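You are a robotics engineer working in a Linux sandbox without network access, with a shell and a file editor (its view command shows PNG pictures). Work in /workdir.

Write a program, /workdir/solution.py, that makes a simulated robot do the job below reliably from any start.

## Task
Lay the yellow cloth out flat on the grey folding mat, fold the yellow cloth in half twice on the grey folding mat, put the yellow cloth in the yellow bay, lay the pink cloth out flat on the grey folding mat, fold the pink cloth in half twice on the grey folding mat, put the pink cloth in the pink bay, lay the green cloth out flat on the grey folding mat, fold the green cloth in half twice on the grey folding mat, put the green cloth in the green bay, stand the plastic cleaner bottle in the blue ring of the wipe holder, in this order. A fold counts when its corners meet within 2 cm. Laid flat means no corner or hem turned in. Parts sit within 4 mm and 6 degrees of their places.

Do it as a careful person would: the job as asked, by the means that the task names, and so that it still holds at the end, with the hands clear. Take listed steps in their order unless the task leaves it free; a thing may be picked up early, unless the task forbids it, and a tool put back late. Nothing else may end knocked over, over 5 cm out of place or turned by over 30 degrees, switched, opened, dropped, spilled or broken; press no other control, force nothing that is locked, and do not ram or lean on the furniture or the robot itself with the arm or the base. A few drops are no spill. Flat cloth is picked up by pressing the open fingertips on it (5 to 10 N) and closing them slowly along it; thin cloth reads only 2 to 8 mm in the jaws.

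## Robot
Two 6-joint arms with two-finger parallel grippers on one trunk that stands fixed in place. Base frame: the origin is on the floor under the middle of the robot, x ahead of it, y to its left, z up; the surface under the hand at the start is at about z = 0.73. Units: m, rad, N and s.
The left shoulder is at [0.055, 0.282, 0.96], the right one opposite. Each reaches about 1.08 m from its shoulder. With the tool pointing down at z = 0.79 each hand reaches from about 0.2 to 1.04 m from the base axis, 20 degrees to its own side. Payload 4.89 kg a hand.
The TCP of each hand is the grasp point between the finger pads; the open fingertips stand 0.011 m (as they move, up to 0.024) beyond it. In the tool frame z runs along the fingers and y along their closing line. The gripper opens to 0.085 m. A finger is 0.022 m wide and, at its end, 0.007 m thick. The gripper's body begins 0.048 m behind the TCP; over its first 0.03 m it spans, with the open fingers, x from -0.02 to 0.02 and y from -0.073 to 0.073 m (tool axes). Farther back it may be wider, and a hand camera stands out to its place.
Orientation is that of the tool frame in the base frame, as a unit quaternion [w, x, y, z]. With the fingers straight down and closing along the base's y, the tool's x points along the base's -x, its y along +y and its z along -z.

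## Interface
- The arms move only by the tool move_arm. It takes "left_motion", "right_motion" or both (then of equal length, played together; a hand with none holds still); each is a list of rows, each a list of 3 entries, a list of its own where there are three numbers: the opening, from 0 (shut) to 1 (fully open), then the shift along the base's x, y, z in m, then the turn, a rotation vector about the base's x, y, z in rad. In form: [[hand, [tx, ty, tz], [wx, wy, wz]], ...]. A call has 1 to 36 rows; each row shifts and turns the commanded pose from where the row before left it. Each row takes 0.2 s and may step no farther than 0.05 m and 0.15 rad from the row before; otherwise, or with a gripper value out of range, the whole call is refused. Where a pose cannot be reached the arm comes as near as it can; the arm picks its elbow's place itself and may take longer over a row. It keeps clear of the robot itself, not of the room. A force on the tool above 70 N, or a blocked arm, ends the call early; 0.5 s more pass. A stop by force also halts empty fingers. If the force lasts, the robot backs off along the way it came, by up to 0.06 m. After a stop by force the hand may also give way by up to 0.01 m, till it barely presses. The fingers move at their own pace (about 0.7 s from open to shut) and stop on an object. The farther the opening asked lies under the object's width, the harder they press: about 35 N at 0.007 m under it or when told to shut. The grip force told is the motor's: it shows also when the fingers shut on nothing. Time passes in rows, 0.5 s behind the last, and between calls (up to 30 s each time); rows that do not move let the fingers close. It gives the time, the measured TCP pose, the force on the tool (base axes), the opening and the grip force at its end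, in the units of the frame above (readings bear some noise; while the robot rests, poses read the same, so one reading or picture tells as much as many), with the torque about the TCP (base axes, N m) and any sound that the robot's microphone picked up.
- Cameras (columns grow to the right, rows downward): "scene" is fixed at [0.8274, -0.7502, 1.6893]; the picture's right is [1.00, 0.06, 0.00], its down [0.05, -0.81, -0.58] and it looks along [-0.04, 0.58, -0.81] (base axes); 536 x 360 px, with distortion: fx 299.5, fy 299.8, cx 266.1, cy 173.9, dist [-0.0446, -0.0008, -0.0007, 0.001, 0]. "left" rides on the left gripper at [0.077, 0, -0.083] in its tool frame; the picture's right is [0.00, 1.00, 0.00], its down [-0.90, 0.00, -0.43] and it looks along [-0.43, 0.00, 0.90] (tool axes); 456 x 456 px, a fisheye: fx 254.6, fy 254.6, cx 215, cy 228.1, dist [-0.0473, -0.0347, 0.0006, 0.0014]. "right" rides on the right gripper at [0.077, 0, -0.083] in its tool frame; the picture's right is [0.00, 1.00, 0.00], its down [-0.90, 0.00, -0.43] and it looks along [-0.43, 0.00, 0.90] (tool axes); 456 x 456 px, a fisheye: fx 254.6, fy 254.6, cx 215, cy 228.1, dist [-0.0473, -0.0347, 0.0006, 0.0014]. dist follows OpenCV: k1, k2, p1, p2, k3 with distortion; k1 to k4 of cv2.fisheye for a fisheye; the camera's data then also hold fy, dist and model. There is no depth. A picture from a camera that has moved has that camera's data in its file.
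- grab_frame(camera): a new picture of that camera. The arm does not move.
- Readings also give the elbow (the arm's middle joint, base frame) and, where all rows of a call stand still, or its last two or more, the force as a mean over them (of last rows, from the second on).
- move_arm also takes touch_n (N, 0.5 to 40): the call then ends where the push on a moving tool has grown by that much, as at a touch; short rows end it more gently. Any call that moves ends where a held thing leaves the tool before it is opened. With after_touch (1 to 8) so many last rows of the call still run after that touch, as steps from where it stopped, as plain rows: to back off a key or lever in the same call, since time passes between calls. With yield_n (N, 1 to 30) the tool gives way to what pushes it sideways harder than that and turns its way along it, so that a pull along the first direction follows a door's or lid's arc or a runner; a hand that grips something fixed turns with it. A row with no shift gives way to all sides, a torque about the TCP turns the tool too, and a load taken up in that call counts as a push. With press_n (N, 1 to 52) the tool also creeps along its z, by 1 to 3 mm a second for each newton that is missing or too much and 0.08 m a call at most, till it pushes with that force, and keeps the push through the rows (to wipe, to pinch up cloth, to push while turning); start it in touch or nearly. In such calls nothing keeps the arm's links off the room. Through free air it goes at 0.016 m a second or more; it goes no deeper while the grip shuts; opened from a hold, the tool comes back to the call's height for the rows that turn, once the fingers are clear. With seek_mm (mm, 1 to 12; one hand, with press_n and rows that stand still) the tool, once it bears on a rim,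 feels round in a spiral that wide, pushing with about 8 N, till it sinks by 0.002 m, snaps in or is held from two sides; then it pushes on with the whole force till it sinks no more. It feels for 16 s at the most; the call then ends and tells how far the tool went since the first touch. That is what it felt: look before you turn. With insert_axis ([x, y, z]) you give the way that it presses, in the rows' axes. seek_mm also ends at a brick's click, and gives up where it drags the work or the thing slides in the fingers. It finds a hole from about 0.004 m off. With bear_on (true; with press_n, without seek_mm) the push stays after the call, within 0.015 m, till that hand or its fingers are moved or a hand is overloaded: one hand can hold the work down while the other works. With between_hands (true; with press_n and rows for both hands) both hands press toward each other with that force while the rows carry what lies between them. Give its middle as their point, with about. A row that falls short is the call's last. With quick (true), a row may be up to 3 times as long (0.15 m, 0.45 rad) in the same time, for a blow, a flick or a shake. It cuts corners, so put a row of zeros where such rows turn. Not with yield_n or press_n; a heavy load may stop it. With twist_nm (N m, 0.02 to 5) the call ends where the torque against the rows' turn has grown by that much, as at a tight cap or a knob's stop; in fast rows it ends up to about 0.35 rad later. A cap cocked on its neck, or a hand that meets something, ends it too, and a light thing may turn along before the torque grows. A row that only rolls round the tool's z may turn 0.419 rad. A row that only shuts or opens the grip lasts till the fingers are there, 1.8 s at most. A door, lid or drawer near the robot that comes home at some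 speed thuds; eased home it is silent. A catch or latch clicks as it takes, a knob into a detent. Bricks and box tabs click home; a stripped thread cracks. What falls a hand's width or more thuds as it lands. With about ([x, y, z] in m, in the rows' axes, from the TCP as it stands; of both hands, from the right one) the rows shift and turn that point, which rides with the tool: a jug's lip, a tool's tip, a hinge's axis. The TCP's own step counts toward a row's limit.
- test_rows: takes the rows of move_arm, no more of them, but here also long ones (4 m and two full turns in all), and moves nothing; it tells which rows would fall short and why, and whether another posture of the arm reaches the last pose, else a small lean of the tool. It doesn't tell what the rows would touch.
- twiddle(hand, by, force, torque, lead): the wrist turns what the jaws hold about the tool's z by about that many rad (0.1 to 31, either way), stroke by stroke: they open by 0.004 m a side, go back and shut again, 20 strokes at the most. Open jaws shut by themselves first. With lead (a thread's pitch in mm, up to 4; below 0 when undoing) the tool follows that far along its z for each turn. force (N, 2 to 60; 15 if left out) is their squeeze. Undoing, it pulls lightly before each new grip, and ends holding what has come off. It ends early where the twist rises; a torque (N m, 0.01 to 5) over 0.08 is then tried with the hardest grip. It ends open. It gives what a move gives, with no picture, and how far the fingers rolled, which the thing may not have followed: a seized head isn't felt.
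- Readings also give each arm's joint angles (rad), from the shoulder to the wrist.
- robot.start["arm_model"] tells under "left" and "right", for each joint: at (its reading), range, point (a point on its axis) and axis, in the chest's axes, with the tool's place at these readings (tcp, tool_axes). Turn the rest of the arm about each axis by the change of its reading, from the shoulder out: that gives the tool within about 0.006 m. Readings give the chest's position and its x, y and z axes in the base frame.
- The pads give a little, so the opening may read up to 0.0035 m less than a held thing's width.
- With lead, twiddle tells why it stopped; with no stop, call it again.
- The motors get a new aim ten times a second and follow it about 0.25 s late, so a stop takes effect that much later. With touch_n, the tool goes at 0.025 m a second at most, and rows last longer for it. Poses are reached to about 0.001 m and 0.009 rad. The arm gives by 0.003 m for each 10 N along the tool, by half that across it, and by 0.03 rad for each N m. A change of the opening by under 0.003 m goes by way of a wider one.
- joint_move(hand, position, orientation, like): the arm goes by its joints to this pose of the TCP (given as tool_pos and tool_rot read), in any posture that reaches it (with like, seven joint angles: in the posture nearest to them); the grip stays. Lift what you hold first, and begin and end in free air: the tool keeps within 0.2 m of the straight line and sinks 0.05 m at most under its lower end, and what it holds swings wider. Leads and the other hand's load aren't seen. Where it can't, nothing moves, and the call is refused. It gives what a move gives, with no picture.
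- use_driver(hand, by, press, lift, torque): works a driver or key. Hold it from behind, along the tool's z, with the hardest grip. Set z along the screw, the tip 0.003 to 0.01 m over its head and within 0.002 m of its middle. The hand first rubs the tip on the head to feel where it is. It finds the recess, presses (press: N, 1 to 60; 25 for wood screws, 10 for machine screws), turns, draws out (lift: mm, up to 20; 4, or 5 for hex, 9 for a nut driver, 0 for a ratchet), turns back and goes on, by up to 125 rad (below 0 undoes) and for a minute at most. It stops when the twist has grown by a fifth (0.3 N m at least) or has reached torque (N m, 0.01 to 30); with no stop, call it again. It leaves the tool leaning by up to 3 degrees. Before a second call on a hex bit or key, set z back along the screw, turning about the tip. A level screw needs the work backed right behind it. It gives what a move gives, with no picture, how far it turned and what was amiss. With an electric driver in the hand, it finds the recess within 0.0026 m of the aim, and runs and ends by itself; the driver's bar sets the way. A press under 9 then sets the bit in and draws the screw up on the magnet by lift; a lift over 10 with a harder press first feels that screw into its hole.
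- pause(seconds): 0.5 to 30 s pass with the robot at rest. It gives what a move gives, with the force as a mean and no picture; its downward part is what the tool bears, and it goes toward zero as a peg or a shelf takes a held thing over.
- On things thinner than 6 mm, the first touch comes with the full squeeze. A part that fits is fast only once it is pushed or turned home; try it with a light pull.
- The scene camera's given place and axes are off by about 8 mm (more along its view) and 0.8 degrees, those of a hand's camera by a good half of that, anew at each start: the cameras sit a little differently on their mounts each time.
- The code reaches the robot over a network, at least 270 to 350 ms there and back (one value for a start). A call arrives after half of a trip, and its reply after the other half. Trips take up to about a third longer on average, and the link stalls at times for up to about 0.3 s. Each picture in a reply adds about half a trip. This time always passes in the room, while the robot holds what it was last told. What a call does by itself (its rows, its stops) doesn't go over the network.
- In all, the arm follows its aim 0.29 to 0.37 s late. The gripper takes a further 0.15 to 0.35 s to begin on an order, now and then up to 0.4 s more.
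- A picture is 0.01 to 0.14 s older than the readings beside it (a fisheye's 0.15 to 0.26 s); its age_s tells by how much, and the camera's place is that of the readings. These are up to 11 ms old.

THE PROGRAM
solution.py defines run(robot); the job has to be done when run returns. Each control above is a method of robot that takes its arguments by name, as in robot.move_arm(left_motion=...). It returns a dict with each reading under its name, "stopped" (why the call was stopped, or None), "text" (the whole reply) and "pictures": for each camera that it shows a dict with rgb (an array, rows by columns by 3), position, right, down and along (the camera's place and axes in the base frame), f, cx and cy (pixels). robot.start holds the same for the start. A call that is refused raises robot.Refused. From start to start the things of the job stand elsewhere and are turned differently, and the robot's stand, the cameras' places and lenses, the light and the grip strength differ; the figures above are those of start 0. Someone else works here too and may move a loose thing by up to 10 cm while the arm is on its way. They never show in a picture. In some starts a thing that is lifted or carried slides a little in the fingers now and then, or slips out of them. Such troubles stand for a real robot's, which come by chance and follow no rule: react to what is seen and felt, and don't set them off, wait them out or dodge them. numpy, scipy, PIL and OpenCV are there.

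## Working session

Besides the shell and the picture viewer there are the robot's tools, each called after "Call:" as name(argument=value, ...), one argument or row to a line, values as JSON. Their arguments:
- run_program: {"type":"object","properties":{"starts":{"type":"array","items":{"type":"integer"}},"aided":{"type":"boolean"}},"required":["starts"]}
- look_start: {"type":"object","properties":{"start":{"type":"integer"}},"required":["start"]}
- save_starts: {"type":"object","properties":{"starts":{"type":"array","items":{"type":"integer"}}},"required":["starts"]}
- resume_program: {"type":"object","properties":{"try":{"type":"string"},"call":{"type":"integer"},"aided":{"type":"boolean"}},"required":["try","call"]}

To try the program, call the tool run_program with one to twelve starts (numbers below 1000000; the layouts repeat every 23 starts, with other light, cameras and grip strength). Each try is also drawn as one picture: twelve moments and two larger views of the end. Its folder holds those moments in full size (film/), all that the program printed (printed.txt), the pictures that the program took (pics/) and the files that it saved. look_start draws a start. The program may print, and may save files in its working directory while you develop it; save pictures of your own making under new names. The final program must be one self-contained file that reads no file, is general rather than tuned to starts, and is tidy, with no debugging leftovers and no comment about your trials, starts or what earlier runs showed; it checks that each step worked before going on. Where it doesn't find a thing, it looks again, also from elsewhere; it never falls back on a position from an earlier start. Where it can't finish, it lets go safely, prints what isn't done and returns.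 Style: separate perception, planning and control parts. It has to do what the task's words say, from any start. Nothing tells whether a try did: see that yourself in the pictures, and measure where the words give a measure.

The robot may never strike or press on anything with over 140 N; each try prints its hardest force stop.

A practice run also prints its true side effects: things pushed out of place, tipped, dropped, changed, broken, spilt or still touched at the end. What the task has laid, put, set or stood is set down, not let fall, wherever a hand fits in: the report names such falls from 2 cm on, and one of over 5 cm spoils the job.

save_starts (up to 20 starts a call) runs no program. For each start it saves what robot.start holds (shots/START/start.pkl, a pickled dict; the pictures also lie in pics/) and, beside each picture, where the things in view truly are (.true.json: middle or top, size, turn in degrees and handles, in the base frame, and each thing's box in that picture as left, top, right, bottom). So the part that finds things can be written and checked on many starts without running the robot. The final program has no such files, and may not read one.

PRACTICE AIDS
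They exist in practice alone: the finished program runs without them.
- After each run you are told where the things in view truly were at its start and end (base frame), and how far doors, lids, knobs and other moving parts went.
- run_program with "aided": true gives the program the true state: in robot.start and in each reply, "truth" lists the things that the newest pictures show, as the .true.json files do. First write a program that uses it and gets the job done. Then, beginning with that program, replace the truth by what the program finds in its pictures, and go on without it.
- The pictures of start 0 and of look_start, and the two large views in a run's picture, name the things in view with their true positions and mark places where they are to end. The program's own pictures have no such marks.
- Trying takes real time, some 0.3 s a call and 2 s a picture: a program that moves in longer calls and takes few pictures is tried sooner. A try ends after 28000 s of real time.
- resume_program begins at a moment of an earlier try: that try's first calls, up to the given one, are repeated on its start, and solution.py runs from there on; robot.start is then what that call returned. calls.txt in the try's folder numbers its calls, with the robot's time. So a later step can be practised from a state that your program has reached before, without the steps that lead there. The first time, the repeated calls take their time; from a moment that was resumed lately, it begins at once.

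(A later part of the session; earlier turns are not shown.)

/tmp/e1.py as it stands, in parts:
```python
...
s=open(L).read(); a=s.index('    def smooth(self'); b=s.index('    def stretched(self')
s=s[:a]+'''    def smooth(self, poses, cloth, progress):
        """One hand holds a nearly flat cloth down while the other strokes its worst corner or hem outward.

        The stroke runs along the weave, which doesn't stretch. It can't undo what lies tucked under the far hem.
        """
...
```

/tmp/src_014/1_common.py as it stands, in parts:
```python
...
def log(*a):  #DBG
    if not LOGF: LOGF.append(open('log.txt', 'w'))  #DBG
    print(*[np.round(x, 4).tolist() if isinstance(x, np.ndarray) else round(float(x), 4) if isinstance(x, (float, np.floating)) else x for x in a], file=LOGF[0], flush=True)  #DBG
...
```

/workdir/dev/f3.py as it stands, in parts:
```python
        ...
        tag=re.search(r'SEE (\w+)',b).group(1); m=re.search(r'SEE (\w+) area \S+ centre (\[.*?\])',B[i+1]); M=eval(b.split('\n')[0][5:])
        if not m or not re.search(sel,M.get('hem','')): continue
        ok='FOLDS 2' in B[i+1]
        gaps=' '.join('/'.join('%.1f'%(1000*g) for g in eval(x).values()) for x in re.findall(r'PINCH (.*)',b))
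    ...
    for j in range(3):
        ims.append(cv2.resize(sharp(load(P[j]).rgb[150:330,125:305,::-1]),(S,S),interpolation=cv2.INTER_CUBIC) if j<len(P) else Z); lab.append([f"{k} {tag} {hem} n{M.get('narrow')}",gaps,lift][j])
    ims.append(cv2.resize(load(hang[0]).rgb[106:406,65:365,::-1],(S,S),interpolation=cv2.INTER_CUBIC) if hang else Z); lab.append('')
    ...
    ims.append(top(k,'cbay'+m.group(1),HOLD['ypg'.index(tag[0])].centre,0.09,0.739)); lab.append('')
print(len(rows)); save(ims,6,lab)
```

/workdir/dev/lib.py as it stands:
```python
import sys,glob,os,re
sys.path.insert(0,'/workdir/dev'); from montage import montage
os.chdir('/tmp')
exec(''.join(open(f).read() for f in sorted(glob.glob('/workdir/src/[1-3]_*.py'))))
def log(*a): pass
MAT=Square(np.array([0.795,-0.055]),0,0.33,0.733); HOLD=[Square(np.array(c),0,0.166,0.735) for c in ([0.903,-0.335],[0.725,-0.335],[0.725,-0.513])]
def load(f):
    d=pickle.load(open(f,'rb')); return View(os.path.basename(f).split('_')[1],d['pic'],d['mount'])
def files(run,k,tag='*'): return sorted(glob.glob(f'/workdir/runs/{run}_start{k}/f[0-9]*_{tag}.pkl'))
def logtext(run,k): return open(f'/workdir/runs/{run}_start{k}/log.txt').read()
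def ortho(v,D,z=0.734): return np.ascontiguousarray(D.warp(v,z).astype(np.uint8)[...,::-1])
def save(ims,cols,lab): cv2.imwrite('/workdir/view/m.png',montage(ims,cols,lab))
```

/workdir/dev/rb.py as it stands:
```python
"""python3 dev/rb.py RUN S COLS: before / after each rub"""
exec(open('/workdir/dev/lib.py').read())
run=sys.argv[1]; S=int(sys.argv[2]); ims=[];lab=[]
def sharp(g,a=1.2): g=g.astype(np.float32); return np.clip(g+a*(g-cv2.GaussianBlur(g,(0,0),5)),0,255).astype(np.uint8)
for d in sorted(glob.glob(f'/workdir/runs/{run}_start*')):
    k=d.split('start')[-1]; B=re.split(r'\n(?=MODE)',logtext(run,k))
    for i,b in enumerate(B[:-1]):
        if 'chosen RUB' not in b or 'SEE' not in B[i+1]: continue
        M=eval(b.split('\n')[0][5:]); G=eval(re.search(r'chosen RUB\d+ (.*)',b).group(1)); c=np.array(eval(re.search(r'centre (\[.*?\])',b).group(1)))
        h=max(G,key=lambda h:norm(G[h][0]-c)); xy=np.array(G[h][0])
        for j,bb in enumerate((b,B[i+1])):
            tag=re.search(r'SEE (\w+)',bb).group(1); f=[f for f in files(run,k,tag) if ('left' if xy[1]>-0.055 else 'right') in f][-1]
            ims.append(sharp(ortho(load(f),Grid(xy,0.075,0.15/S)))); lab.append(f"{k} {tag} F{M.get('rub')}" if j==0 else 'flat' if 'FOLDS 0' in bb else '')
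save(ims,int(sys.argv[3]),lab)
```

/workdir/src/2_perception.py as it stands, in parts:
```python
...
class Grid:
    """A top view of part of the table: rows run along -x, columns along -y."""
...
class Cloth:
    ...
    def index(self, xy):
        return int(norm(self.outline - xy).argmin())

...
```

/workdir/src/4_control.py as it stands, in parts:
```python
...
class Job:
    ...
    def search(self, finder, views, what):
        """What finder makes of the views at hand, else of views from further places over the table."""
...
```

View /workdir/view/m.png

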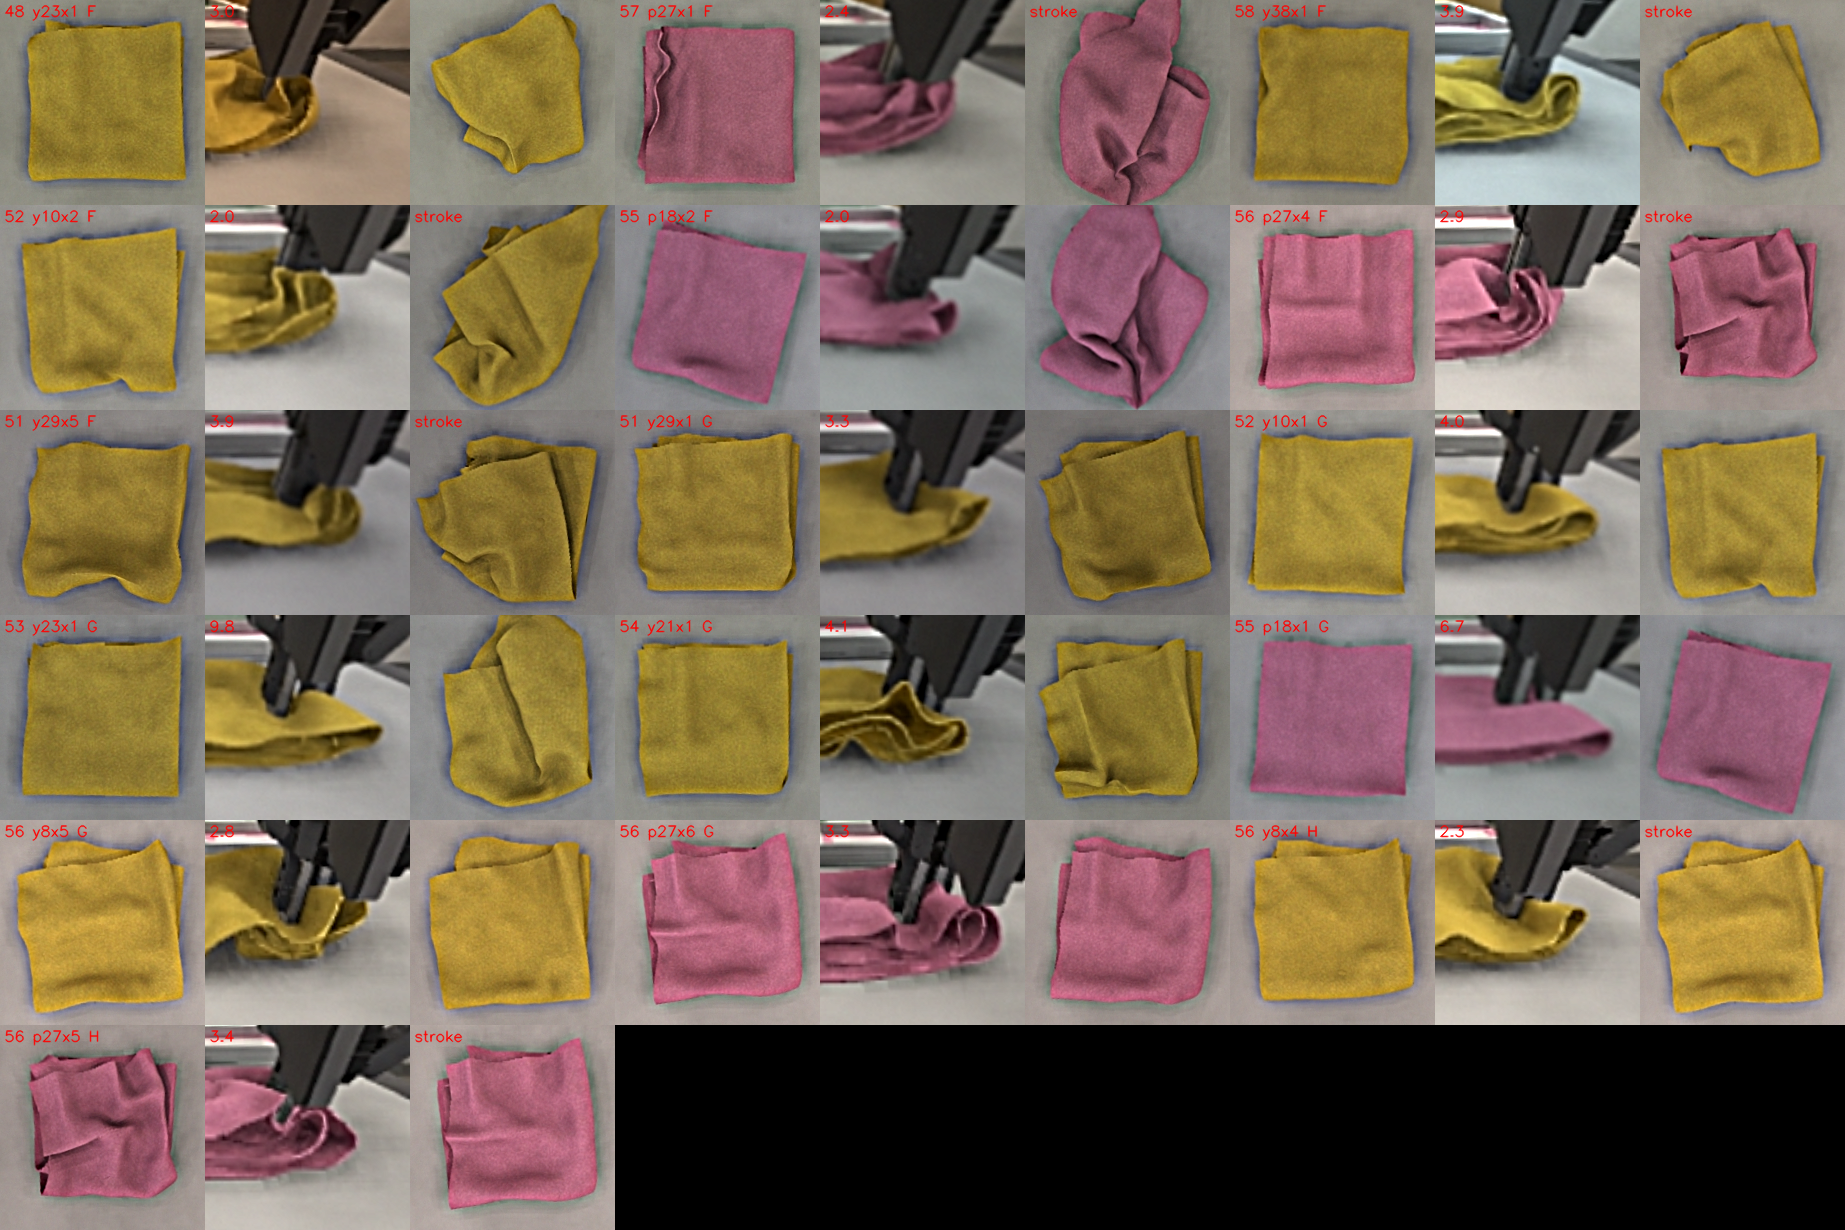

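```bash
cd /workdir; python3 - <<'EOF'
import re,glob
for d in sorted(glob.glob('runs/015_start*')):
    T=open(d+'/log.txt').read()
    for m in re.finditer(r'PRACTICE (\w+) ([AB]) (True)',T):
        a=re.search(rf'SEE {m.group(1)} area (\S+) centre (\[.*?\]) sides (\[.*?\])',T)
        if a and max(eval(a.group(3)))<0.145: print(d[-2:],m.groups(),a.groups())
EOF
cat dev/seq.py | head -5; python3 dev/seq.py 015 0.0022 6 '47:y2[4-9](x.)?$|y3[01]$'; grep -n "SEE y2[5-9]\|SEE y3[0-2]\|chosen" runs/015_start47/log.txt | sed -n 24,44p | cut -c1-200
```

```text
51 ('y29x4', 'A', 'True') ('0.0145', '[0.7959, -0.0611]', '[0.1161, 0.1252, 0.1191, 0.1189]')
54 ('y35x1', 'A', 'True') ('0.0156', '[0.7871, -0.0547]', '[0.1195, 0.1255, 0.1285, 0.1282]')
56 ('y8x1', 'B', 'True') ('0.0159', '[0.7909, -0.0536]', '[0.1102, 0.1215, 0.1429, 0.1373]')
56 ('y8x2', 'A', 'True') ('0.0160', '[0.7915, -0.06]', '[0.1122, 0.1213, 0.1441, 0.1356]')
56 ('p27x3', 'B', 'True') ('0.0159', '[0.798, -0.0551]', '[0.1203, 0.1254, 0.1308, 0.1281]')
"""python3 dev/seq.py RUN STEP COLS starts... : one top view per SEE, with the grips chosen next"""
exec(open('/workdir/dev/lib.py').read())
run,step,cols=sys.argv[1],float(sys.argv[2]),int(sys.argv[3]); ims=[];lab=[]
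for k in sys.argv[4:]:
    k,_,pat=k.partition(':')
594:chosen F2 {'left': ([0.819, -0.011], 0.88), 'right': ([0.756, -0.087], -2.26)}
708:SEE y25 area 0.0162 centre [0.7945, -0.0517] sides [0.1249, 0.1349, 0.1372, 0.1178] gaps [0.0078, 0.0051, 0.013, 0.0071] stray 0.0092 skew 0.1247 yaw -0.0061
711:chosen T0.12 {'right': ([0.85, -0.102], -0.71)}
732:SEE y26 area 0.0247 centre [0.7413, 0.0088] sides [0.2048, 0.1331, 0.2366, 0.0978] gaps [0.002, 0.0065, 0.0206, 0.0247] stray 0.0281 skew 0.2334 yaw -0.7158
735:chosen S0.16 {'left': ([0.666, 0.072], 2.34), 'right': ([0.844, -0.027], -0.03)}
765:SEE y27 area 0.0359 centre [0.7971, -0.044] sides [0.2067, 0.2613, 0.0963, 0.2414] gaps [0.0373, 0.0195, 0.0016, 0.0068] stray 0.0259 skew 0.3115 yaw -0.4168
768:chosen P2_V0.18 {'left': ([0.854, 0.057], 1.26), 'right': ([0.833, -0.172], -1.56)}
805:SEE y28 area 0.0658 centre [2.3465, -1.1248] sides [0.2385, 4.8774, 3.8438, 1.0876] gaps [0.0316, 0.0001, 4.5189, 0.6863] stray 0.0936 skew 0.9995 yaw 0.0
808:chosen T0.01 {'right': ([0.906, -0.736], 2.39)}
849:SEE y30 area 0.0653 centre [1.4703, -1.009] sides [0.243, 0.0407, 2.3071, 2.4174] gaps [0.0357, 0.0, 0.0037, 1.9869] stray 0.1 skew 0.9989 yaw -0.0
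852:chosen T0.01 {'right': ([0.905, -0.735], 2.35)}
893:SEE y32 area 0.0671 centre [3.402, -1.3236] sides [0.2399, 9.5146, 8.8049, 0.763] gaps [0.0329, 0.0001, 9.1428, 0.3638] stray 0.0922 skew 0.9999 yaw -0.0
896:chosen T0.01 {'right': ([0.901, -0.735], 2.36)}
940:chosen T0.01 {'right': ([0.9, -0.735], 2.36)}
984:chosen T0.01 {'right': ([0.904, -0.735], 2.36)}
1023:chosen T0.01 {'right': ([0.91, -0.735], 2.36)}
1062:chosen T0.01 {'right': ([0.907, -0.735], 2.39)}
1106:chosen T0.01 {'right': ([0.9, -0.735], 2.34)}
1138:chosen T0.01 {'right': ([0.907, -0.735], 2.36)}
1182:chosen T0.01 {'right': ([0.905, -0.735], 2.36)}
1221:chosen T0.01 {'right': ([0.907, -0.735], 2.36)}
```

View /workdir/view/m.png

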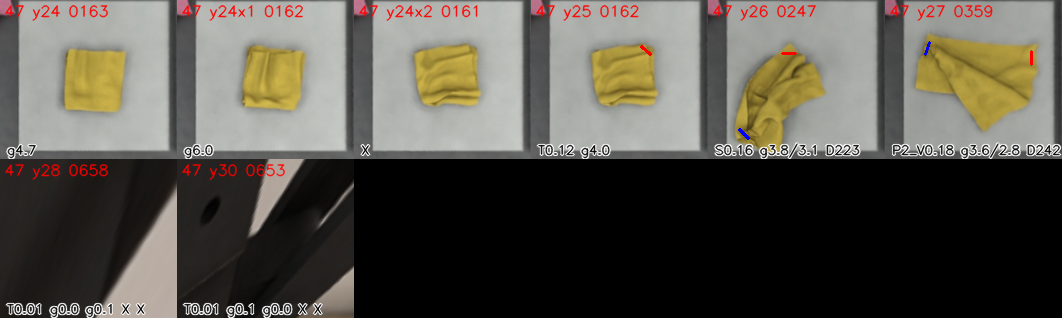

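```bash
cd /workdir; sed -n 768,804p runs/015_start47/log.txt | cut -c1-170; python3 - <<'EOF'
import re,glob
rows=[]
for d in sorted(glob.glob('runs/01[2-5]_start*')):
    T=open(d+'/log.txt').read(); B=re.split(r'\n(?=SEE)',T)
    for i,b in enumerate(B[:-1]):
        m=re.search(r'chosen (P2_[DV]+)',b)
        if m and 'SETBACK' not in b:
            a=[float(re.search(r'area (\S+)',x).group(1))/0.0655 for x in (b,B[i+1])]
            g=eval(re.findall(r'PINCH (.*)',b)[-1]); nxt=re.search(r'chosen (\w+)',B[i+1]); 
            flat=i+2<len(B) and 'FOLDS 0' in B[i+2]
            rows.append((round(a[0],2),round(a[1],2),m.group(1)[-1],round(1000*max(g.values()),1),nxt and nxt.group(1),flat,d[5:8]+d[-2:]))
rows.sort(); print(len(rows))
for r in rows[:32]: print(r)
print(sorted(r[1] for r in rows)[:20])
import numpy as np
for lo,hi in ((0,.6),(.6,.7),(.7,.8),(.8,.9),(.9,2)):
  for k in 'DV':
    R=[r for r in rows if lo<=r[0]<hi and r[2]==k]; print(lo,hi,k,len(R),sum(r[5] for r in R))
EOF
```

```text
chosen P2_V0.18 {'left': ([0.854, 0.057], 1.26), 'right': ([0.833, -0.172], -1.56)}
t 680.7 real 1792 rows 19 {} ['stops so far: 1, the hardest at 70 N']
     left [0.8529, 0.0559, 0.7596] err [-1.1, -1.0, 1.3] yaw -1.88 lean 0.00 F [0.1, -0.5, 0.7] gap 0.0375 0.1
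     right [0.8322, -0.1725, 0.7574] err [-0.4, -0.4, -0.9] yaw 1.58 lean 0.00 F [0.0, -0.2, 1.5] gap 0.0384 0.6
t 687.2 real 1819 rows 4 {'press_n': 9.0} ['stops so far: 1, the hardest at 70 N']
     left [0.8545, 0.0572, 0.7603] err [0.5, 0.3, 2.0] yaw -1.88 lean 0.00 F [-2.3, 0.8, 9.1] gap 0.0041 22.4
     right [0.8332, -0.1716, 0.7586] err [0.6, 0.5, 0.3] yaw 1.58 lean 0.00 F [2.1, -0.6, 7.9] gap 0.0072 3.3
t 688.5 real 1823 rows 2 {} ['stops so far: 1, the hardest at 70 N']
     left [0.8542, 0.0571, 0.7612] err [-0.3, -0.1, 0.4] yaw -1.88 lean 0.01 F [0.0, 2.2, 3.7] gap 0.0036 21.7
     right [0.8333, -0.1717, 0.7586] err [0.1, -0.1, -0.5] yaw 1.58 lean 0.01 F [1.9, 0.6, 4.7] gap 0.0072 2.5
t 695.3 real 1845 rows 4 {} ['stops so far: 1, the hardest at 70 N']
     right [0.8334, -0.1721, 0.7586] err [0.2, -0.5, -1.7] yaw 1.58 lean 0.01 F [1.6, 0.4, 2.6] gap 0.0028 3.9
PINCH {'left': 0.0036, 'right': 0.0028}
t 697.4 real 1854 rows 6 {} ['stops so far: 1, the hardest at 70 N']
     left [0.8273, 0.0595, 0.9831] err [-0.7, 0.6, -3.9] yaw -1.57 lean 0.00 F [-0.6, 0.2, -0.4] gap 0.0036 22.1
     right [0.8274, -0.1717, 0.9834] err [-0.5, -0.7, -3.6] yaw 1.57 lean 0.00 F [0.4, 0.5, -0.4] gap 0.0028 3.5
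t 698.8 real 1859 rows 2 {'touch_n': 2.0} ['stops so far: 1, the hardest at 70 N', "stopped in row 1 (left hand): the force on the tool changed by as much as was asked; t
     left [0.8278, 0.0651, 0.9841] err [-0.2, -53.0, -2.9] yaw -1.57 lean 0.00 F [0.8, -0.4, 0.0] gap 0.0036 22.1
     right [0.8274, -0.1769, 0.9843] err [-0.5, 53.2, -2.7] yaw 1.57 lean 0.00 F [1.2, -0.1, -1.3] gap 0.0028 3.5
STRETCH 0.2423 0.0084
t 701.8 real 1872 rows 9 {} ['stops so far: 1, the hardest at 70 N']
     left [0.5569, 0.0614, 0.7619] err [-1.7, -1.8, 1.1] yaw -1.57 lean 0.40 F [-0.3, -0.2, -0.4] gap 0.0036 22.4
     right [0.5576, -0.175, 0.7609] err [-1.0, 0.1, 0.1] yaw 1.57 lean 0.40 F [-0.3, 0.1, -0.7] gap 0.0028 3.2
t 707.3 real 1884 rows 23 {} ['stops so far: 1, the hardest at 70 N']
     left [0.8046, 0.052, 0.9767] err [0.2, -2.0, 0.7] yaw 0.00 lean 0.00 F [0.0, 0.6, -0.6] gap 0.0849 0.0
     right [0.8037, -0.1653, 0.9766] err [-0.7, 0.7, 0.6] yaw 0.00 lean 0.00 F [-0.4, 0.4, 0.2] gap 0.0846 0.2
MODE {'hem': 'L', 'slow': 0.035, 'pin': True, 'peel': 0.028, 'peek': False, 'folds': None}
look 89 left y28
look 90 right y28
t 711.4 real 1889 rows 11 {} ['stops so far: 1, the hardest at 70 N']
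     left [0.5984, 0.3791, 1.0094] err [-1.6, -0.9, -1.6] yaw 0.00 lean 0.00 F [0.6, 0.0, 0.0] gap 0.0849 0.0
     right [0.9204, -0.5285, 0.9736] err [0.4, 1.5, -2.4] yaw 0.00 lean 0.00 F [0.4, 0.2, 0.1] gap 0.0846 0.0
look 91 right y28
t 713.9 real 1892 rows 6 {} ['stops so far: 1, the hardest at 70 N']
     left [0.6011, 0.3804, 1.0119] err [1.1, 0.4, 0.9] yaw 0.00 lean 0.00 F [0.2, -0.4, -0.2] gap 0.0849 0.0
     right [0.9199, -0.6699, 0.9757] err [0.8, -0.3, -0.3] yaw 0.00 lean 0.09 F [-0.6, 0.2, 0.5] gap 0.0846 0.0
look 92 right y28
236
(0.37, 0.8, 'D', 2.6, None, False, '01445')
(0.38, 0.78, 'D', 2.3, 'TOW', False, '01219')
(0.44, 0.65, 'D', 6.5, 'P1_0', False, '01551')
(0.46, 0.72, 'D', 7.1, None, False, '01440')
(0.48, 0.43, 'V', 2.5, 'T0', False, '01325')
(0.49, 0.66, 'V', 3.4, 'TOW', False, '01213')
(0.49, 0.67, 'V', 5.9, 'TOW', True, '01328')
(0.5, 0.77, 'D', 2.5, 'TOW', False, '01218')
(0.51, 0.61, 'D', 3.2, 'TOW', False, '01218')
(0.52, 0.73, 'V', 2.6, 'TOW', False, '01549')
(0.52, 0.77, 'D', 9.2, 'TOW', True, '01549')
(0.53, 0.66, 'V', 2.3, 'TOW', True, '01330')
(0.53, 0.72, 'V', 3.5, 'TOW', True, '01329')
(0.54, 0.75, 'D', 6.3, 'TOW', False, '01324')
(0.54, 0.76, 'D', 2.7, 'TOW', True, '01446')
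(0.54, 0.77, 'D', 3.1, 'TOW', False, '01332')
(0.55, 0.44, 'V', 2.7, 'T0', False, '01330')
(0.55, 0.72, 'V', 4.2, 'TOW', True, '01329')
(0.55, 0.78, 'V', 3.9, 'TOW', True, '01332')
(0.55, 1.0, 'V', 3.6, 'T0', False, '01547')
(0.56, 0.59, 'V', 3.6, 'TOW', True, '01548')
(0.56, 0.72, 'V', 5.4, 'TOW', True, '01328')
(0.57, 0.74, 'V', 4.4, 'TOW', False, '01329')
(0.58, 0.7, 'V', 3.1, 'P1_0', False, '01331')
(0.58, 0.71, 'V', 2.6, 'P1_0', False, '01334')
(0.58, 0.75, 'V', 4.8, 'TOW', True, '01325')
(0.6, 0.58, 'V', 3.0, 'P2_V0', False, '01440')
(0.6, 0.63, 'V', 3.3, 'TOW', False, '01327')
(0.61, 0.69, 'V', 6.2, 'TOW', True, '01440')
(0.61, 0.72, 'V', 3.0, 'TOW', False, '01222')
(0.62, 0.69, 'V', 4.1, 'TOW', True, '01331')
(0.63, 0.69, 'D', 3.3, 'TOW', False, '01220')
[0.43, 0.44, 0.52, 0.58, 0.59, 0.6, 0.61, 0.61, 0.62, 0.63, 0.63, 0.64, 0.64, 0.64, 0.65, 0.66, 0.66, 0.66, 0.66, 0.67]
0 0.6 D 10 2
0 0.6 V 16 8
0.6 0.7 D 8 4
0.6 0.7 V 9 4
0.7 0.8 D 14 7
0.7 0.8 V 16 10
0.8 0.9 D 29 13
0.8 0.9 V 29 11
0.9 2 D 18 11
0.9 2 V 87 32
```

```bash
cd /workdir; for k in 55 58 47; do grep -n -B9 -A3 "^t .*force on the tool passed" runs/015_start$k/log.txt | grep -v "^--\|look\|MODE" | cut -c1-190 | head -$([ $k = 47 ] && echo 13 || echo 26); done
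```

```text
160-SEE y4 area 0.0433 centre [0.6773, -0.0071] sides [0.2256, 0.2116, 0.2451, 0.1648] gaps [0.0047, 0.0004, 0.004, 0.0216] stray 0.0146 skew 0.3174 yaw 0.0134
161-FOLDS None
162-chosen TOW {'left': ([0.732, 0.122], -2.93), 'right': ([0.78, -0.094], -2.93)}
163-t 146.3 real 551 rows 9 {} []
164-     left [0.7311, 0.1226, 0.7604] err [-1.3, 0.4, 0.5] yaw 0.22 lean 0.00 F [0.8, -1.2, 0.5] gap 0.0114 0.0
165-     right [0.7815, -0.0918, 0.7604] err [1.9, 1.8, 0.5] yaw 0.22 lean 0.00 F [0.0, -0.3, -1.4] gap 0.0121 0.0
166:t 150.8 real 567 rows 20 {'press_n': 9.0} ['stops so far: 1, the hardest at 70 N', 'stopped in row 19 (left hand): the force on the tool passed its limit at 70 N (the readings are from a
167-     left [0.8647, 0.0728, 0.7573] err [-35.1, 11.3, -2.6] yaw -0.00 lean 0.00 F [-4.3, 2.3, 5.7] gap 0.0121 0.0
168-     right [0.8756, -0.1563, 0.7589] err [-23.2, 16.2, -1.0] yaw -0.00 lean 0.00 F [1.3, -1.6, 2.2] gap 0.0116 0.1
169-SETBACK stopped in row 19 (left hand): the force on the tool passed its limit at 70 N (the readings are from after the stop); the commanded pose is now the measured one
840-SEE y28 area 0.0477 centre [0.6792, -0.0555] sides [0.1859, 0.255, 0.1896, 0.2583] gaps [0.0036, 0.0195, 0.0032, 0.0028] stray 0.0139 skew 0.0324 yaw 0.0179
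841-FOLDS None
842-chosen TOW {'left': ([0.762, 0.061], 3.13), 'right': ([0.76, -0.17], 3.13)}
843-t 783.6 real 2162 rows 9 {} []
844-     left [0.7626, 0.0607, 0.7614] err [0.5, 0.1, 1.5] yaw -0.01 lean 0.00 F [0.3, 0.4, 0.3] gap 0.0124 0.0
845-     right [0.7608, -0.1695, 0.7598] err [0.5, 0.6, -0.1] yaw -0.01 lean 0.00 F [-0.7, 0.8, 1.0] gap 0.0117 0.0
846:t 786.6 real 2169 rows 17 {'press_n': 9.0} ['stops so far: 1, the hardest at 70 N', 'stopped in row 12 (right hand): the force on the tool passed its limit at 70 N (the readings are from
847-     left [0.8237, 0.0587, 0.7588] err [-75.8, -1.2, -1.1] yaw -0.00 lean 0.00 F [0.4, -0.7, 3.0] gap 0.0124 0.2
848-     right [0.8224, -0.1726, 0.7572] err [-76.3, 1.5, -2.7] yaw -0.00 lean 0.00 F [-3.1, -1.7, 4.6] gap 0.0117 0.1
849-SETBACK stopped in row 12 (right hand): the force on the tool passed its limit at 70 N (the readings are from after the stop); the commanded pose is now the measured one
962-SEE y34 area 0.0476 centre [0.6787, -0.0573] sides [0.2572, 0.187, 0.2558, 0.1874] gaps [0.0017, 0.0039, 0.0126, 0.0036] stray 0.0114 skew 0.0241 yaw -0.0066
963-FOLDS None
964-chosen TOW {'left': ([0.761, 0.058], 3.14), 'right': ([0.76, -0.172], 3.14)}
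965-t 880.4 real 2356 rows 9 {} ['stops so far: 1, the hardest at 70 N']
966-     left [0.7583, 0.0598, 0.7594] err [-2.3, 1.7, -0.5] yaw -0.00 lean 0.00 F [-0.5, -0.7, 0.2] gap 0.0117 0.1
967-     right [0.7618, -0.1715, 0.7608] err [1.5, 0.5, 0.9] yaw -0.00 lean 0.00 F [0.5, 0.4, 0.0] gap 0.0123 0.4
968:t 884.0 real 2365 rows 17 {'press_n': 9.0} ['stops so far: 2, the hardest at 70 N', 'stopped in row 14 (right hand): the force on the tool passed its limit at 70 N (the readings are from
969-     left [0.8552, 0.0591, 0.7589] err [-44.3, -0.8, -1.0] yaw -0.00 lean 0.00 F [0.7, -1.1, 3.2] gap 0.0117 0.0
970-     right [0.854, -0.1734, 0.7573] err [-44.7, 0.7, -2.6] yaw -0.00 lean 0.00 F [-2.7, -0.3, 3.7] gap 0.0118 0.0
971-SETBACK stopped in row 14 (right hand): the force on the tool passed its limit at 70 N (the readings are from after the stop); the commanded pose is now the measured one
466-t 397.4 real 1051 rows 4 {'press_n': 9.0} []
467-     left [0.8232, -0.0058, 0.7602] err [-1.2, -0.4, -0.3] yaw -2.25 lean 0.30 F [-3.2, 1.9, 9.6] gap 0.0123 3.1
468-t 399.7 real 1058 rows 7 {} []
469-     left [0.8076, -0.0267, 0.761] err [-0.8, -1.4, 0.5] yaw -2.25 lean 0.30 F [-0.8, -0.2, 1.9] gap 0.0219 0.0
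471-t 403.0 real 1070 rows 10 {'press_n': 6} []
472-     left [0.8178, -0.0146, 0.76] err [-3.1, -4.9, -0.5] yaw -2.25 lean 0.30 F [-6.8, -5.3, 12.3] gap 0.0224 0.5
474:t 405.4 real 1082 rows 4 {'press_n': 9.0} ['stops so far: 1, the hardest at 70 N', 'stopped in row 4 (right hand): the force on the tool passed its limit at 70 N (the readings are from a
475-     left [0.8224, -0.0081, 0.7608] err [1.5, 1.6, 4.5] yaw -2.25 lean 0.30 F [-1.1, 0.6, 3.4] gap 0.0044 21.6
476-     right [0.7543, -0.0914, 0.759] err [0.6, 1.3, -1.5] yaw 0.89 lean 0.30 F [0.5, -0.9, 0.4] gap 0.0 16.9
477-SETBACK stopped in row 4 (right hand): the force on the tool passed its limit at 70 N (the readings are from after the stop); the commanded pose is now the measured one
991-     right [0.9048, -0.736, 0.7639] err [0.4, 0.1, -0.4] yaw -0.79 lean 0.00 F [-2.0, -0.7, 3.0] gap 0.0002 18.1
992-PINCH {'right': 0.0002}
993-t 862.5 real 2012 rows 6 {} ['stops so far: 1, the hardest at 70 N']
```

```bash
cd /workdir; python3 dev/f3.py 015 200 0 0 >/dev/null 2>&1; python3 - <<'EOF'
import re,glob
for d in sorted(glob.glob('runs/015_start*')):
    B=re.split(r'\n(?=MODE)',open(d+'/log.txt').read())
    for i,b in enumerate(B[:-1]):
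        if 'chosen F2' in b:
            M=eval(b.split('\n')[0][5:]); g=' '.join('/'.join('%.1f'%(1000*g) for g in eval(x).values()) for x in re.findall(r'PINCH (.*)',b))
            q=re.search(r'QUART (.*)',B[i+1]); s=re.search(r'SETBACK (.{30})',b)
            print(d[-2:],re.search(r'SEE (\w+)',b).group(1),M['pin'],M['peel'],g,'|',q and q.group(1),'OK' if 'FOLDS 2' in B[i+1] or 'PRACTICE' in B[i+1] or 'no practice' in B[i+1] else '--',s and s.group(1))
EOF
```

```text
47 y18 False 0.02  | None -- stopped in row 4 (right hand):
47 y23 False 0.02 4.3/1.9 | 0.0059 0.0008 [0.0084, 0.0059, 0.0041] 0.993 0.0392 OK None
48 y6 True 0.028 3.2/2.8 | 0.0172 0.0264 [0.0119, 0.0019, 0.0119] 1.1124 0.1447 -- None
48 y14 True 0.024 3.7/2.2 | 0.0069 0.0032 [0.0019, 0.0013, 0.0064] 1.0207 0.0239 OK None
48 y22 False 0.02 4.7/3.7 | 0.0087 0.0091 [0.0005, 0.0052, 0.0099] 1.0671 0.0328 OK None
49 y5 True 0.02 4.9/2.2 | 0.005 0.011 [0.0115, 0.0063, 0.0001] 1.0255 0.0738 OK None
49 p15 True 0.024 10.4/9.4 | 0.0216 0.0318 [0.0057, 0.0308, 0.0017] 1.2156 0.4966 -- None
49 p26 False 0.024 9.5/2.6 | 0.016 0.0413 [0.0007, 0.0424, 0.0062] 1.1617 0.5146 -- None
50 y9 True 0.028 3.8/2.1 | 0.0143 0.0132 [0.0046, 0.0084, 0.0175] 1.0394 0.1775 -- None
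50 y19 False 0.02 4.2/1.5 | 0.0118 0.0043 [0.0034, 0.0094, 0.0094] 0.9979 0.0362 OK None
51 y18 True 0.02 2.2/2.3 2.3/2.3 | None -- the fingers did not get hold o
51 y28 True 0.02 4.0/1.5 | 0.0082 0.0137 [0.0051, 0.0061, 0.0116] 1.0759 0.0828 OK None
52 y9 True 0.024 4.1/3.1 | 0.0066 0.0004 [0.0085, 0.0016, 0.0049] 1.009 0.0796 OK None
53 y22 True 0.028 4.0/3.6 | 0.0057 -0.0014 [0.0019, 0.0056, 0.0065] 0.9978 0.0272 OK None
54 y7 True 0.028 2.7/3.2 | 0.0078 0.0217 [0.0305, 0.0078, 0.0049] 1.0338 0.2287 -- None
54 y20 True 0.028 4.0/2.0 | 0.0044 0.0068 [0.0055, 0.0088, 0.0055] 1.0021 0.0933 OK None
54 y34 True 0.028 3.7/2.0 | 0.0054 -0.0015 [0.0061, 0.0033, 0.0014] 0.9682 0.0309 OK None
55 y9 True 0.028 5.0/2.7 | 0.0061 0.0019 [0.006, 0.0064, 0.0031] 1.0113 0.0267 OK None
55 p17 True 0.02 4.5/3.8 | 0.0069 -0.0005 [0.0025, 0.0035, 0.0037] 0.9961 0.0654 OK None
56 y7 True 0.024 3.7/1.9 | 0.01 0.007 [0.0052, 0.0108, 0.0133] 0.9904 0.1137 OK None
56 p26 True 0.024 4.5/3.0 | 0.0058 -0.0002 [0.0014, 0.003, 0.0029] 1.0001 0.0328 OK None
57 y8 True 0.024 4.3/1.9 | 0.0078 0.0017 [0.0033, 0.0012, 0.0124] 1.0107 0.045 OK None
57 p15 True 0.028 8.9/3.0 | None -- stopped in row 7 (right hand):
57 p26 False 0.024 4.3/2.8 | 0.0071 0.0042 [0.0049, 0.0038, 0.0082] 1.0326 0.0591 OK None
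58 y10 False 0.02 4.0/2.0 | 0.0125 0.0021 [0.005, 0.0098, 0.0057] 1.0268 0.0593 OK None
58 y37 True 0.024 4.7/2.0 | 0.0059 0.001 [0.0034, 0.0038, 0.0014] 0.9989 0.0249 OK None
```

```bash
cd /workdir; sed -i "s/        if not m or not re.search(sel,M.get('hem','')): continue/        if not m: continue/; s/ok='FOLDS 2' in B\[i+1\]/ok=bool(re.search('FOLDS 2|PRACTICE|no practice',B[i+1]))\n        if sel=='bad' and ok or sel=='ok' and not ok: continue/; s/{hem} n{M.get('narrow')}/{M.get('peel')}/" dev/f3.py; sed -i "s/ims.append(top(k,'cbay'.*//; s/save(ims,6,lab)/save(ims,10,lab)/" dev/f3.py;  python3 dev/f3.py 015 190 0 10 bad; for k in 49:p15 49:p26 57:p15; do echo $k; awk "/SEE ${k#*:} /{f=1} f{print} /PINCH/{if(f){exit}}" runs/015_start${k%:*}/log.txt | grep "^     left" | tail -5| cut -c10-150; done
```

```text
8
49:p15
 [0.8187, -0.0088, 0.7599] err [-0.5, -1.4, -0.6] yaw -2.23 lean 0.30 F [-0.9, 0.8, 9.9] gap 0.0103 2.0
 [0.8009, -0.0296, 0.7607] err [-0.2, 1.1, 0.2] yaw -2.23 lean 0.30 F [0.3, 1.0, 4.4] gap 0.0225 0.7
 [0.814, -0.0152, 0.7611] err [-1.8, -3.4, 0.6] yaw -2.23 lean 0.30 F [-3.0, -3.5, 10.0] gap 0.0225 0.3
 [0.8154, -0.0103, 0.7611] err [-0.4, 1.5, 3.0] yaw -2.23 lean 0.30 F [-4.6, -1.1, 11.8] gap 0.0104 20.6
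 [0.8154, -0.0101, 0.7613] err [0.0, 0.2, -0.3] yaw -2.23 lean 0.30 F [-2.6, -2.8, 5.8] gap 0.0104 19.7
49:p26
 [0.8181, -0.0086, 0.7604] err [-1.2, -0.2, -0.1] yaw -2.25 lean 0.30 F [-3.5, 1.8, 9.1] gap 0.0113 3.0
 [0.803, -0.0315, 0.761] err [2.2, -0.1, 0.5] yaw -2.25 lean 0.30 F [-1.7, 3.5, 9.8] gap 0.0224 1.0
 [0.8141, -0.0159, 0.7612] err [-1.7, -3.2, 0.7] yaw -2.25 lean 0.30 F [-2.7, -3.6, 10.8] gap 0.0224 0.5
 [0.8165, -0.0113, 0.7616] err [0.7, 1.4, 3.6] yaw -2.25 lean 0.30 F [-2.1, -1.0, 10.3] gap 0.0095 18.6
 [0.8165, -0.0111, 0.7618] err [0.0, 0.2, -0.3] yaw -2.24 lean 0.30 F [-0.8, -0.8, 4.8] gap 0.0095 18.9
57:p15
 [0.821, -0.0108, 0.7602] err [1.2, -1.9, -0.3] yaw -2.27 lean 0.30 F [3.8, -1.8, 9.9] gap 0.0112 2.5
 [0.7972, -0.0335, 0.7609] err [-1.0, 0.9, 0.4] yaw -2.27 lean 0.30 F [-1.7, 0.9, 9.6] gap 0.0225 0.3
 [0.814, -0.0162, 0.7611] err [-2.3, -3.1, 0.6] yaw -2.27 lean 0.30 F [-3.9, -3.9, 10.1] gap 0.0218 0.1
 [0.817, -0.011, 0.761] err [0.7, 2.1, 2.9] yaw -2.27 lean 0.30 F [-4.6, 0.2, 9.6] gap 0.0089 19.9
 [0.8172, -0.0115, 0.7611] err [0.2, -0.5, -0.4] yaw -2.27 lean 0.30 F [-3.8, -0.1, 7.0] gap 0.0089 19.8
```

View /workdir/view/m.png

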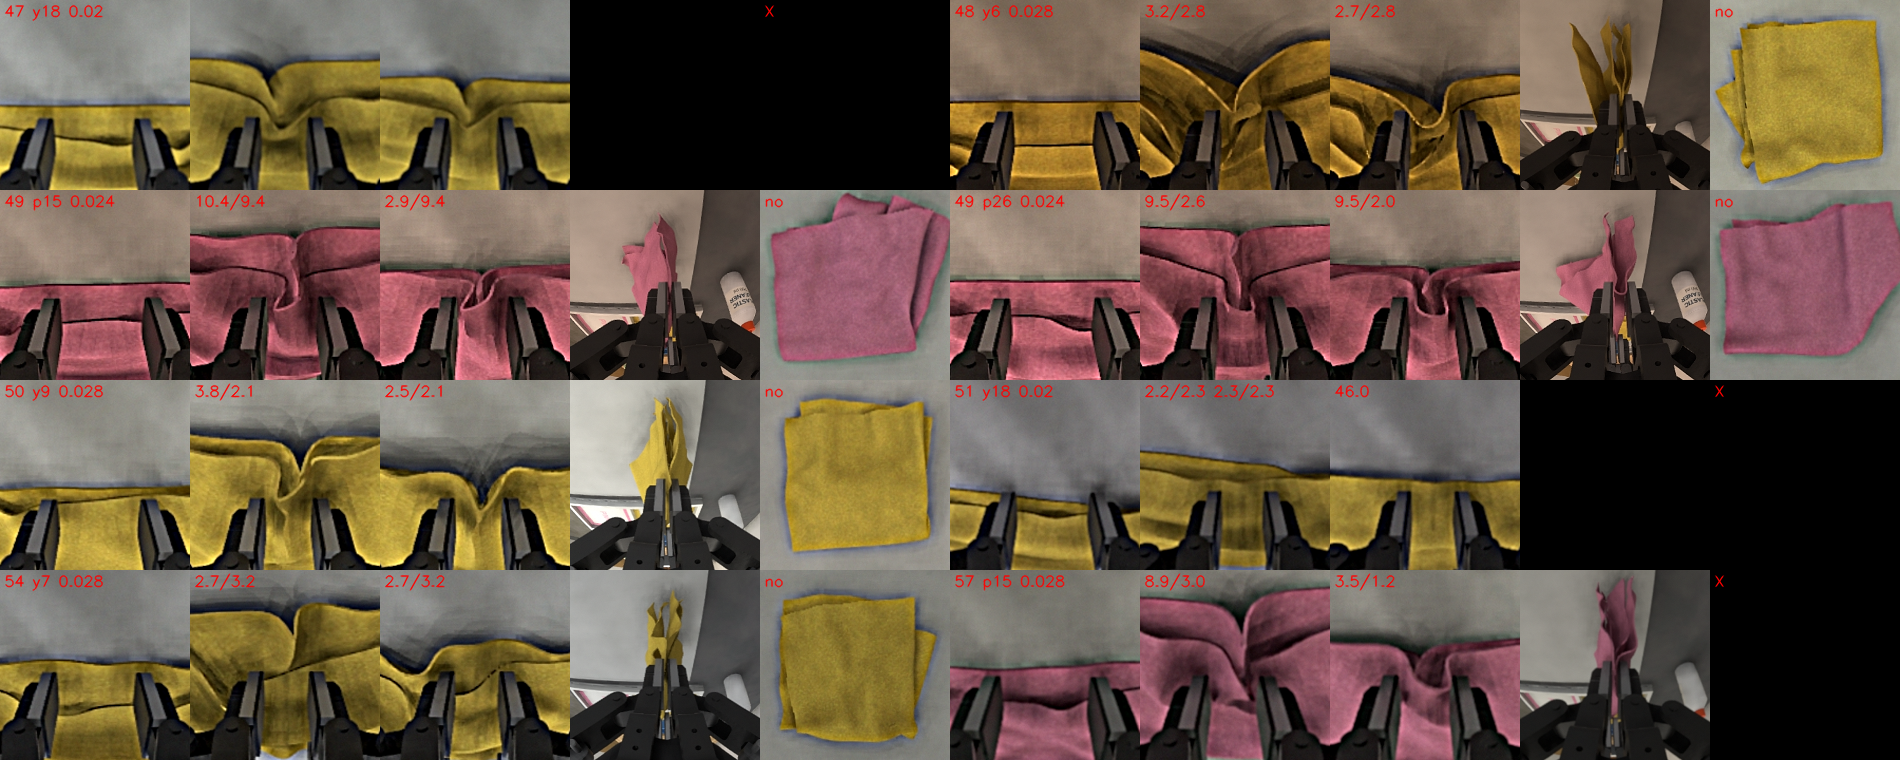

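```bash
cd /workdir; cat > dev/cb.py <<'EOF'
"""python3 dev/cb.py RUN S COLS: close-ups of the bays"""
exec(open('/workdir/dev/lib.py').read())
S=int(sys.argv[2]); ims=[];lab=[]
for f in sorted(glob.glob(f'/workdir/runs/{sys.argv[1]}_start*/f*_cbay*.pkl'))[:int(sys.argv[4])]:
    tag=f.split('cbay')[1][:-4]; ims.append(ortho(load(f),Grid(HOLD['ypg'.index(tag[0])].centre,0.1,0.2/S),0.739)); lab.append(f.split('start')[1][:2]+' '+tag)
save(ims,int(sys.argv[3]),lab)
EOF
python3 dev/cb.py 014 300 5 10
```

```text
(no output)
```

View /workdir/view/m.png

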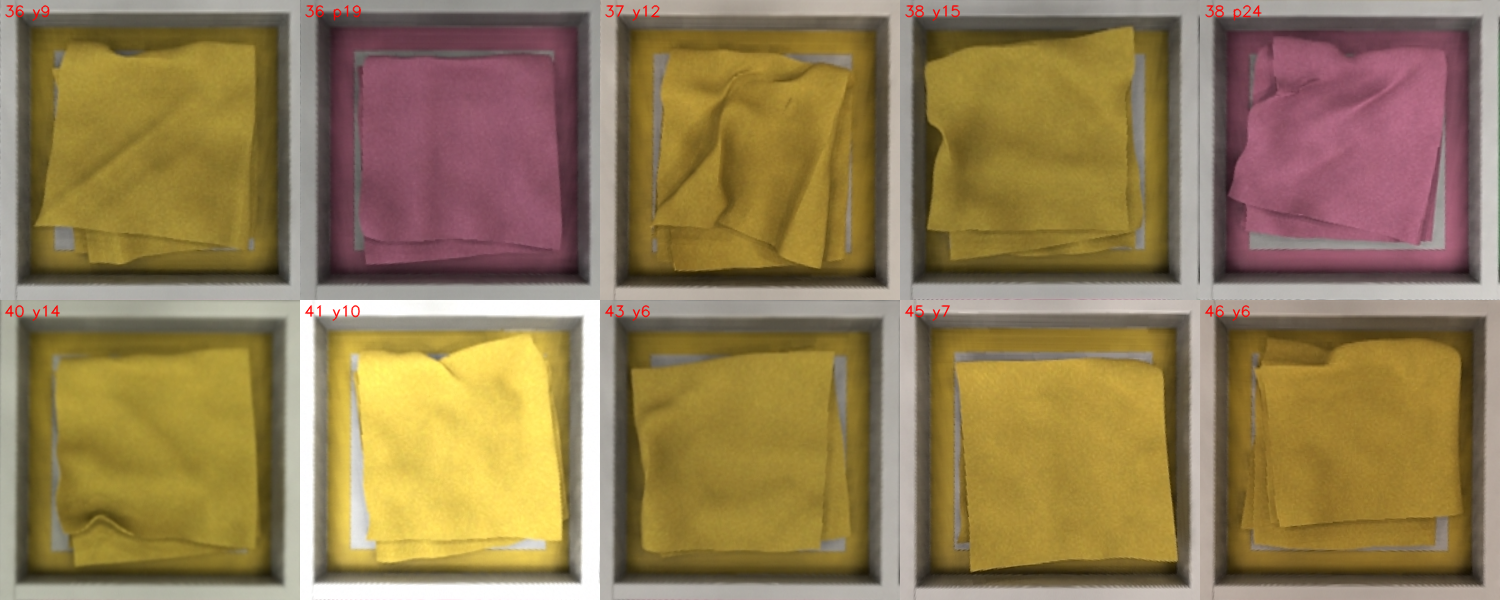

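```bash
cd /workdir; python3 dev/rb.py 015 200 8
```

```text
(no output)
```

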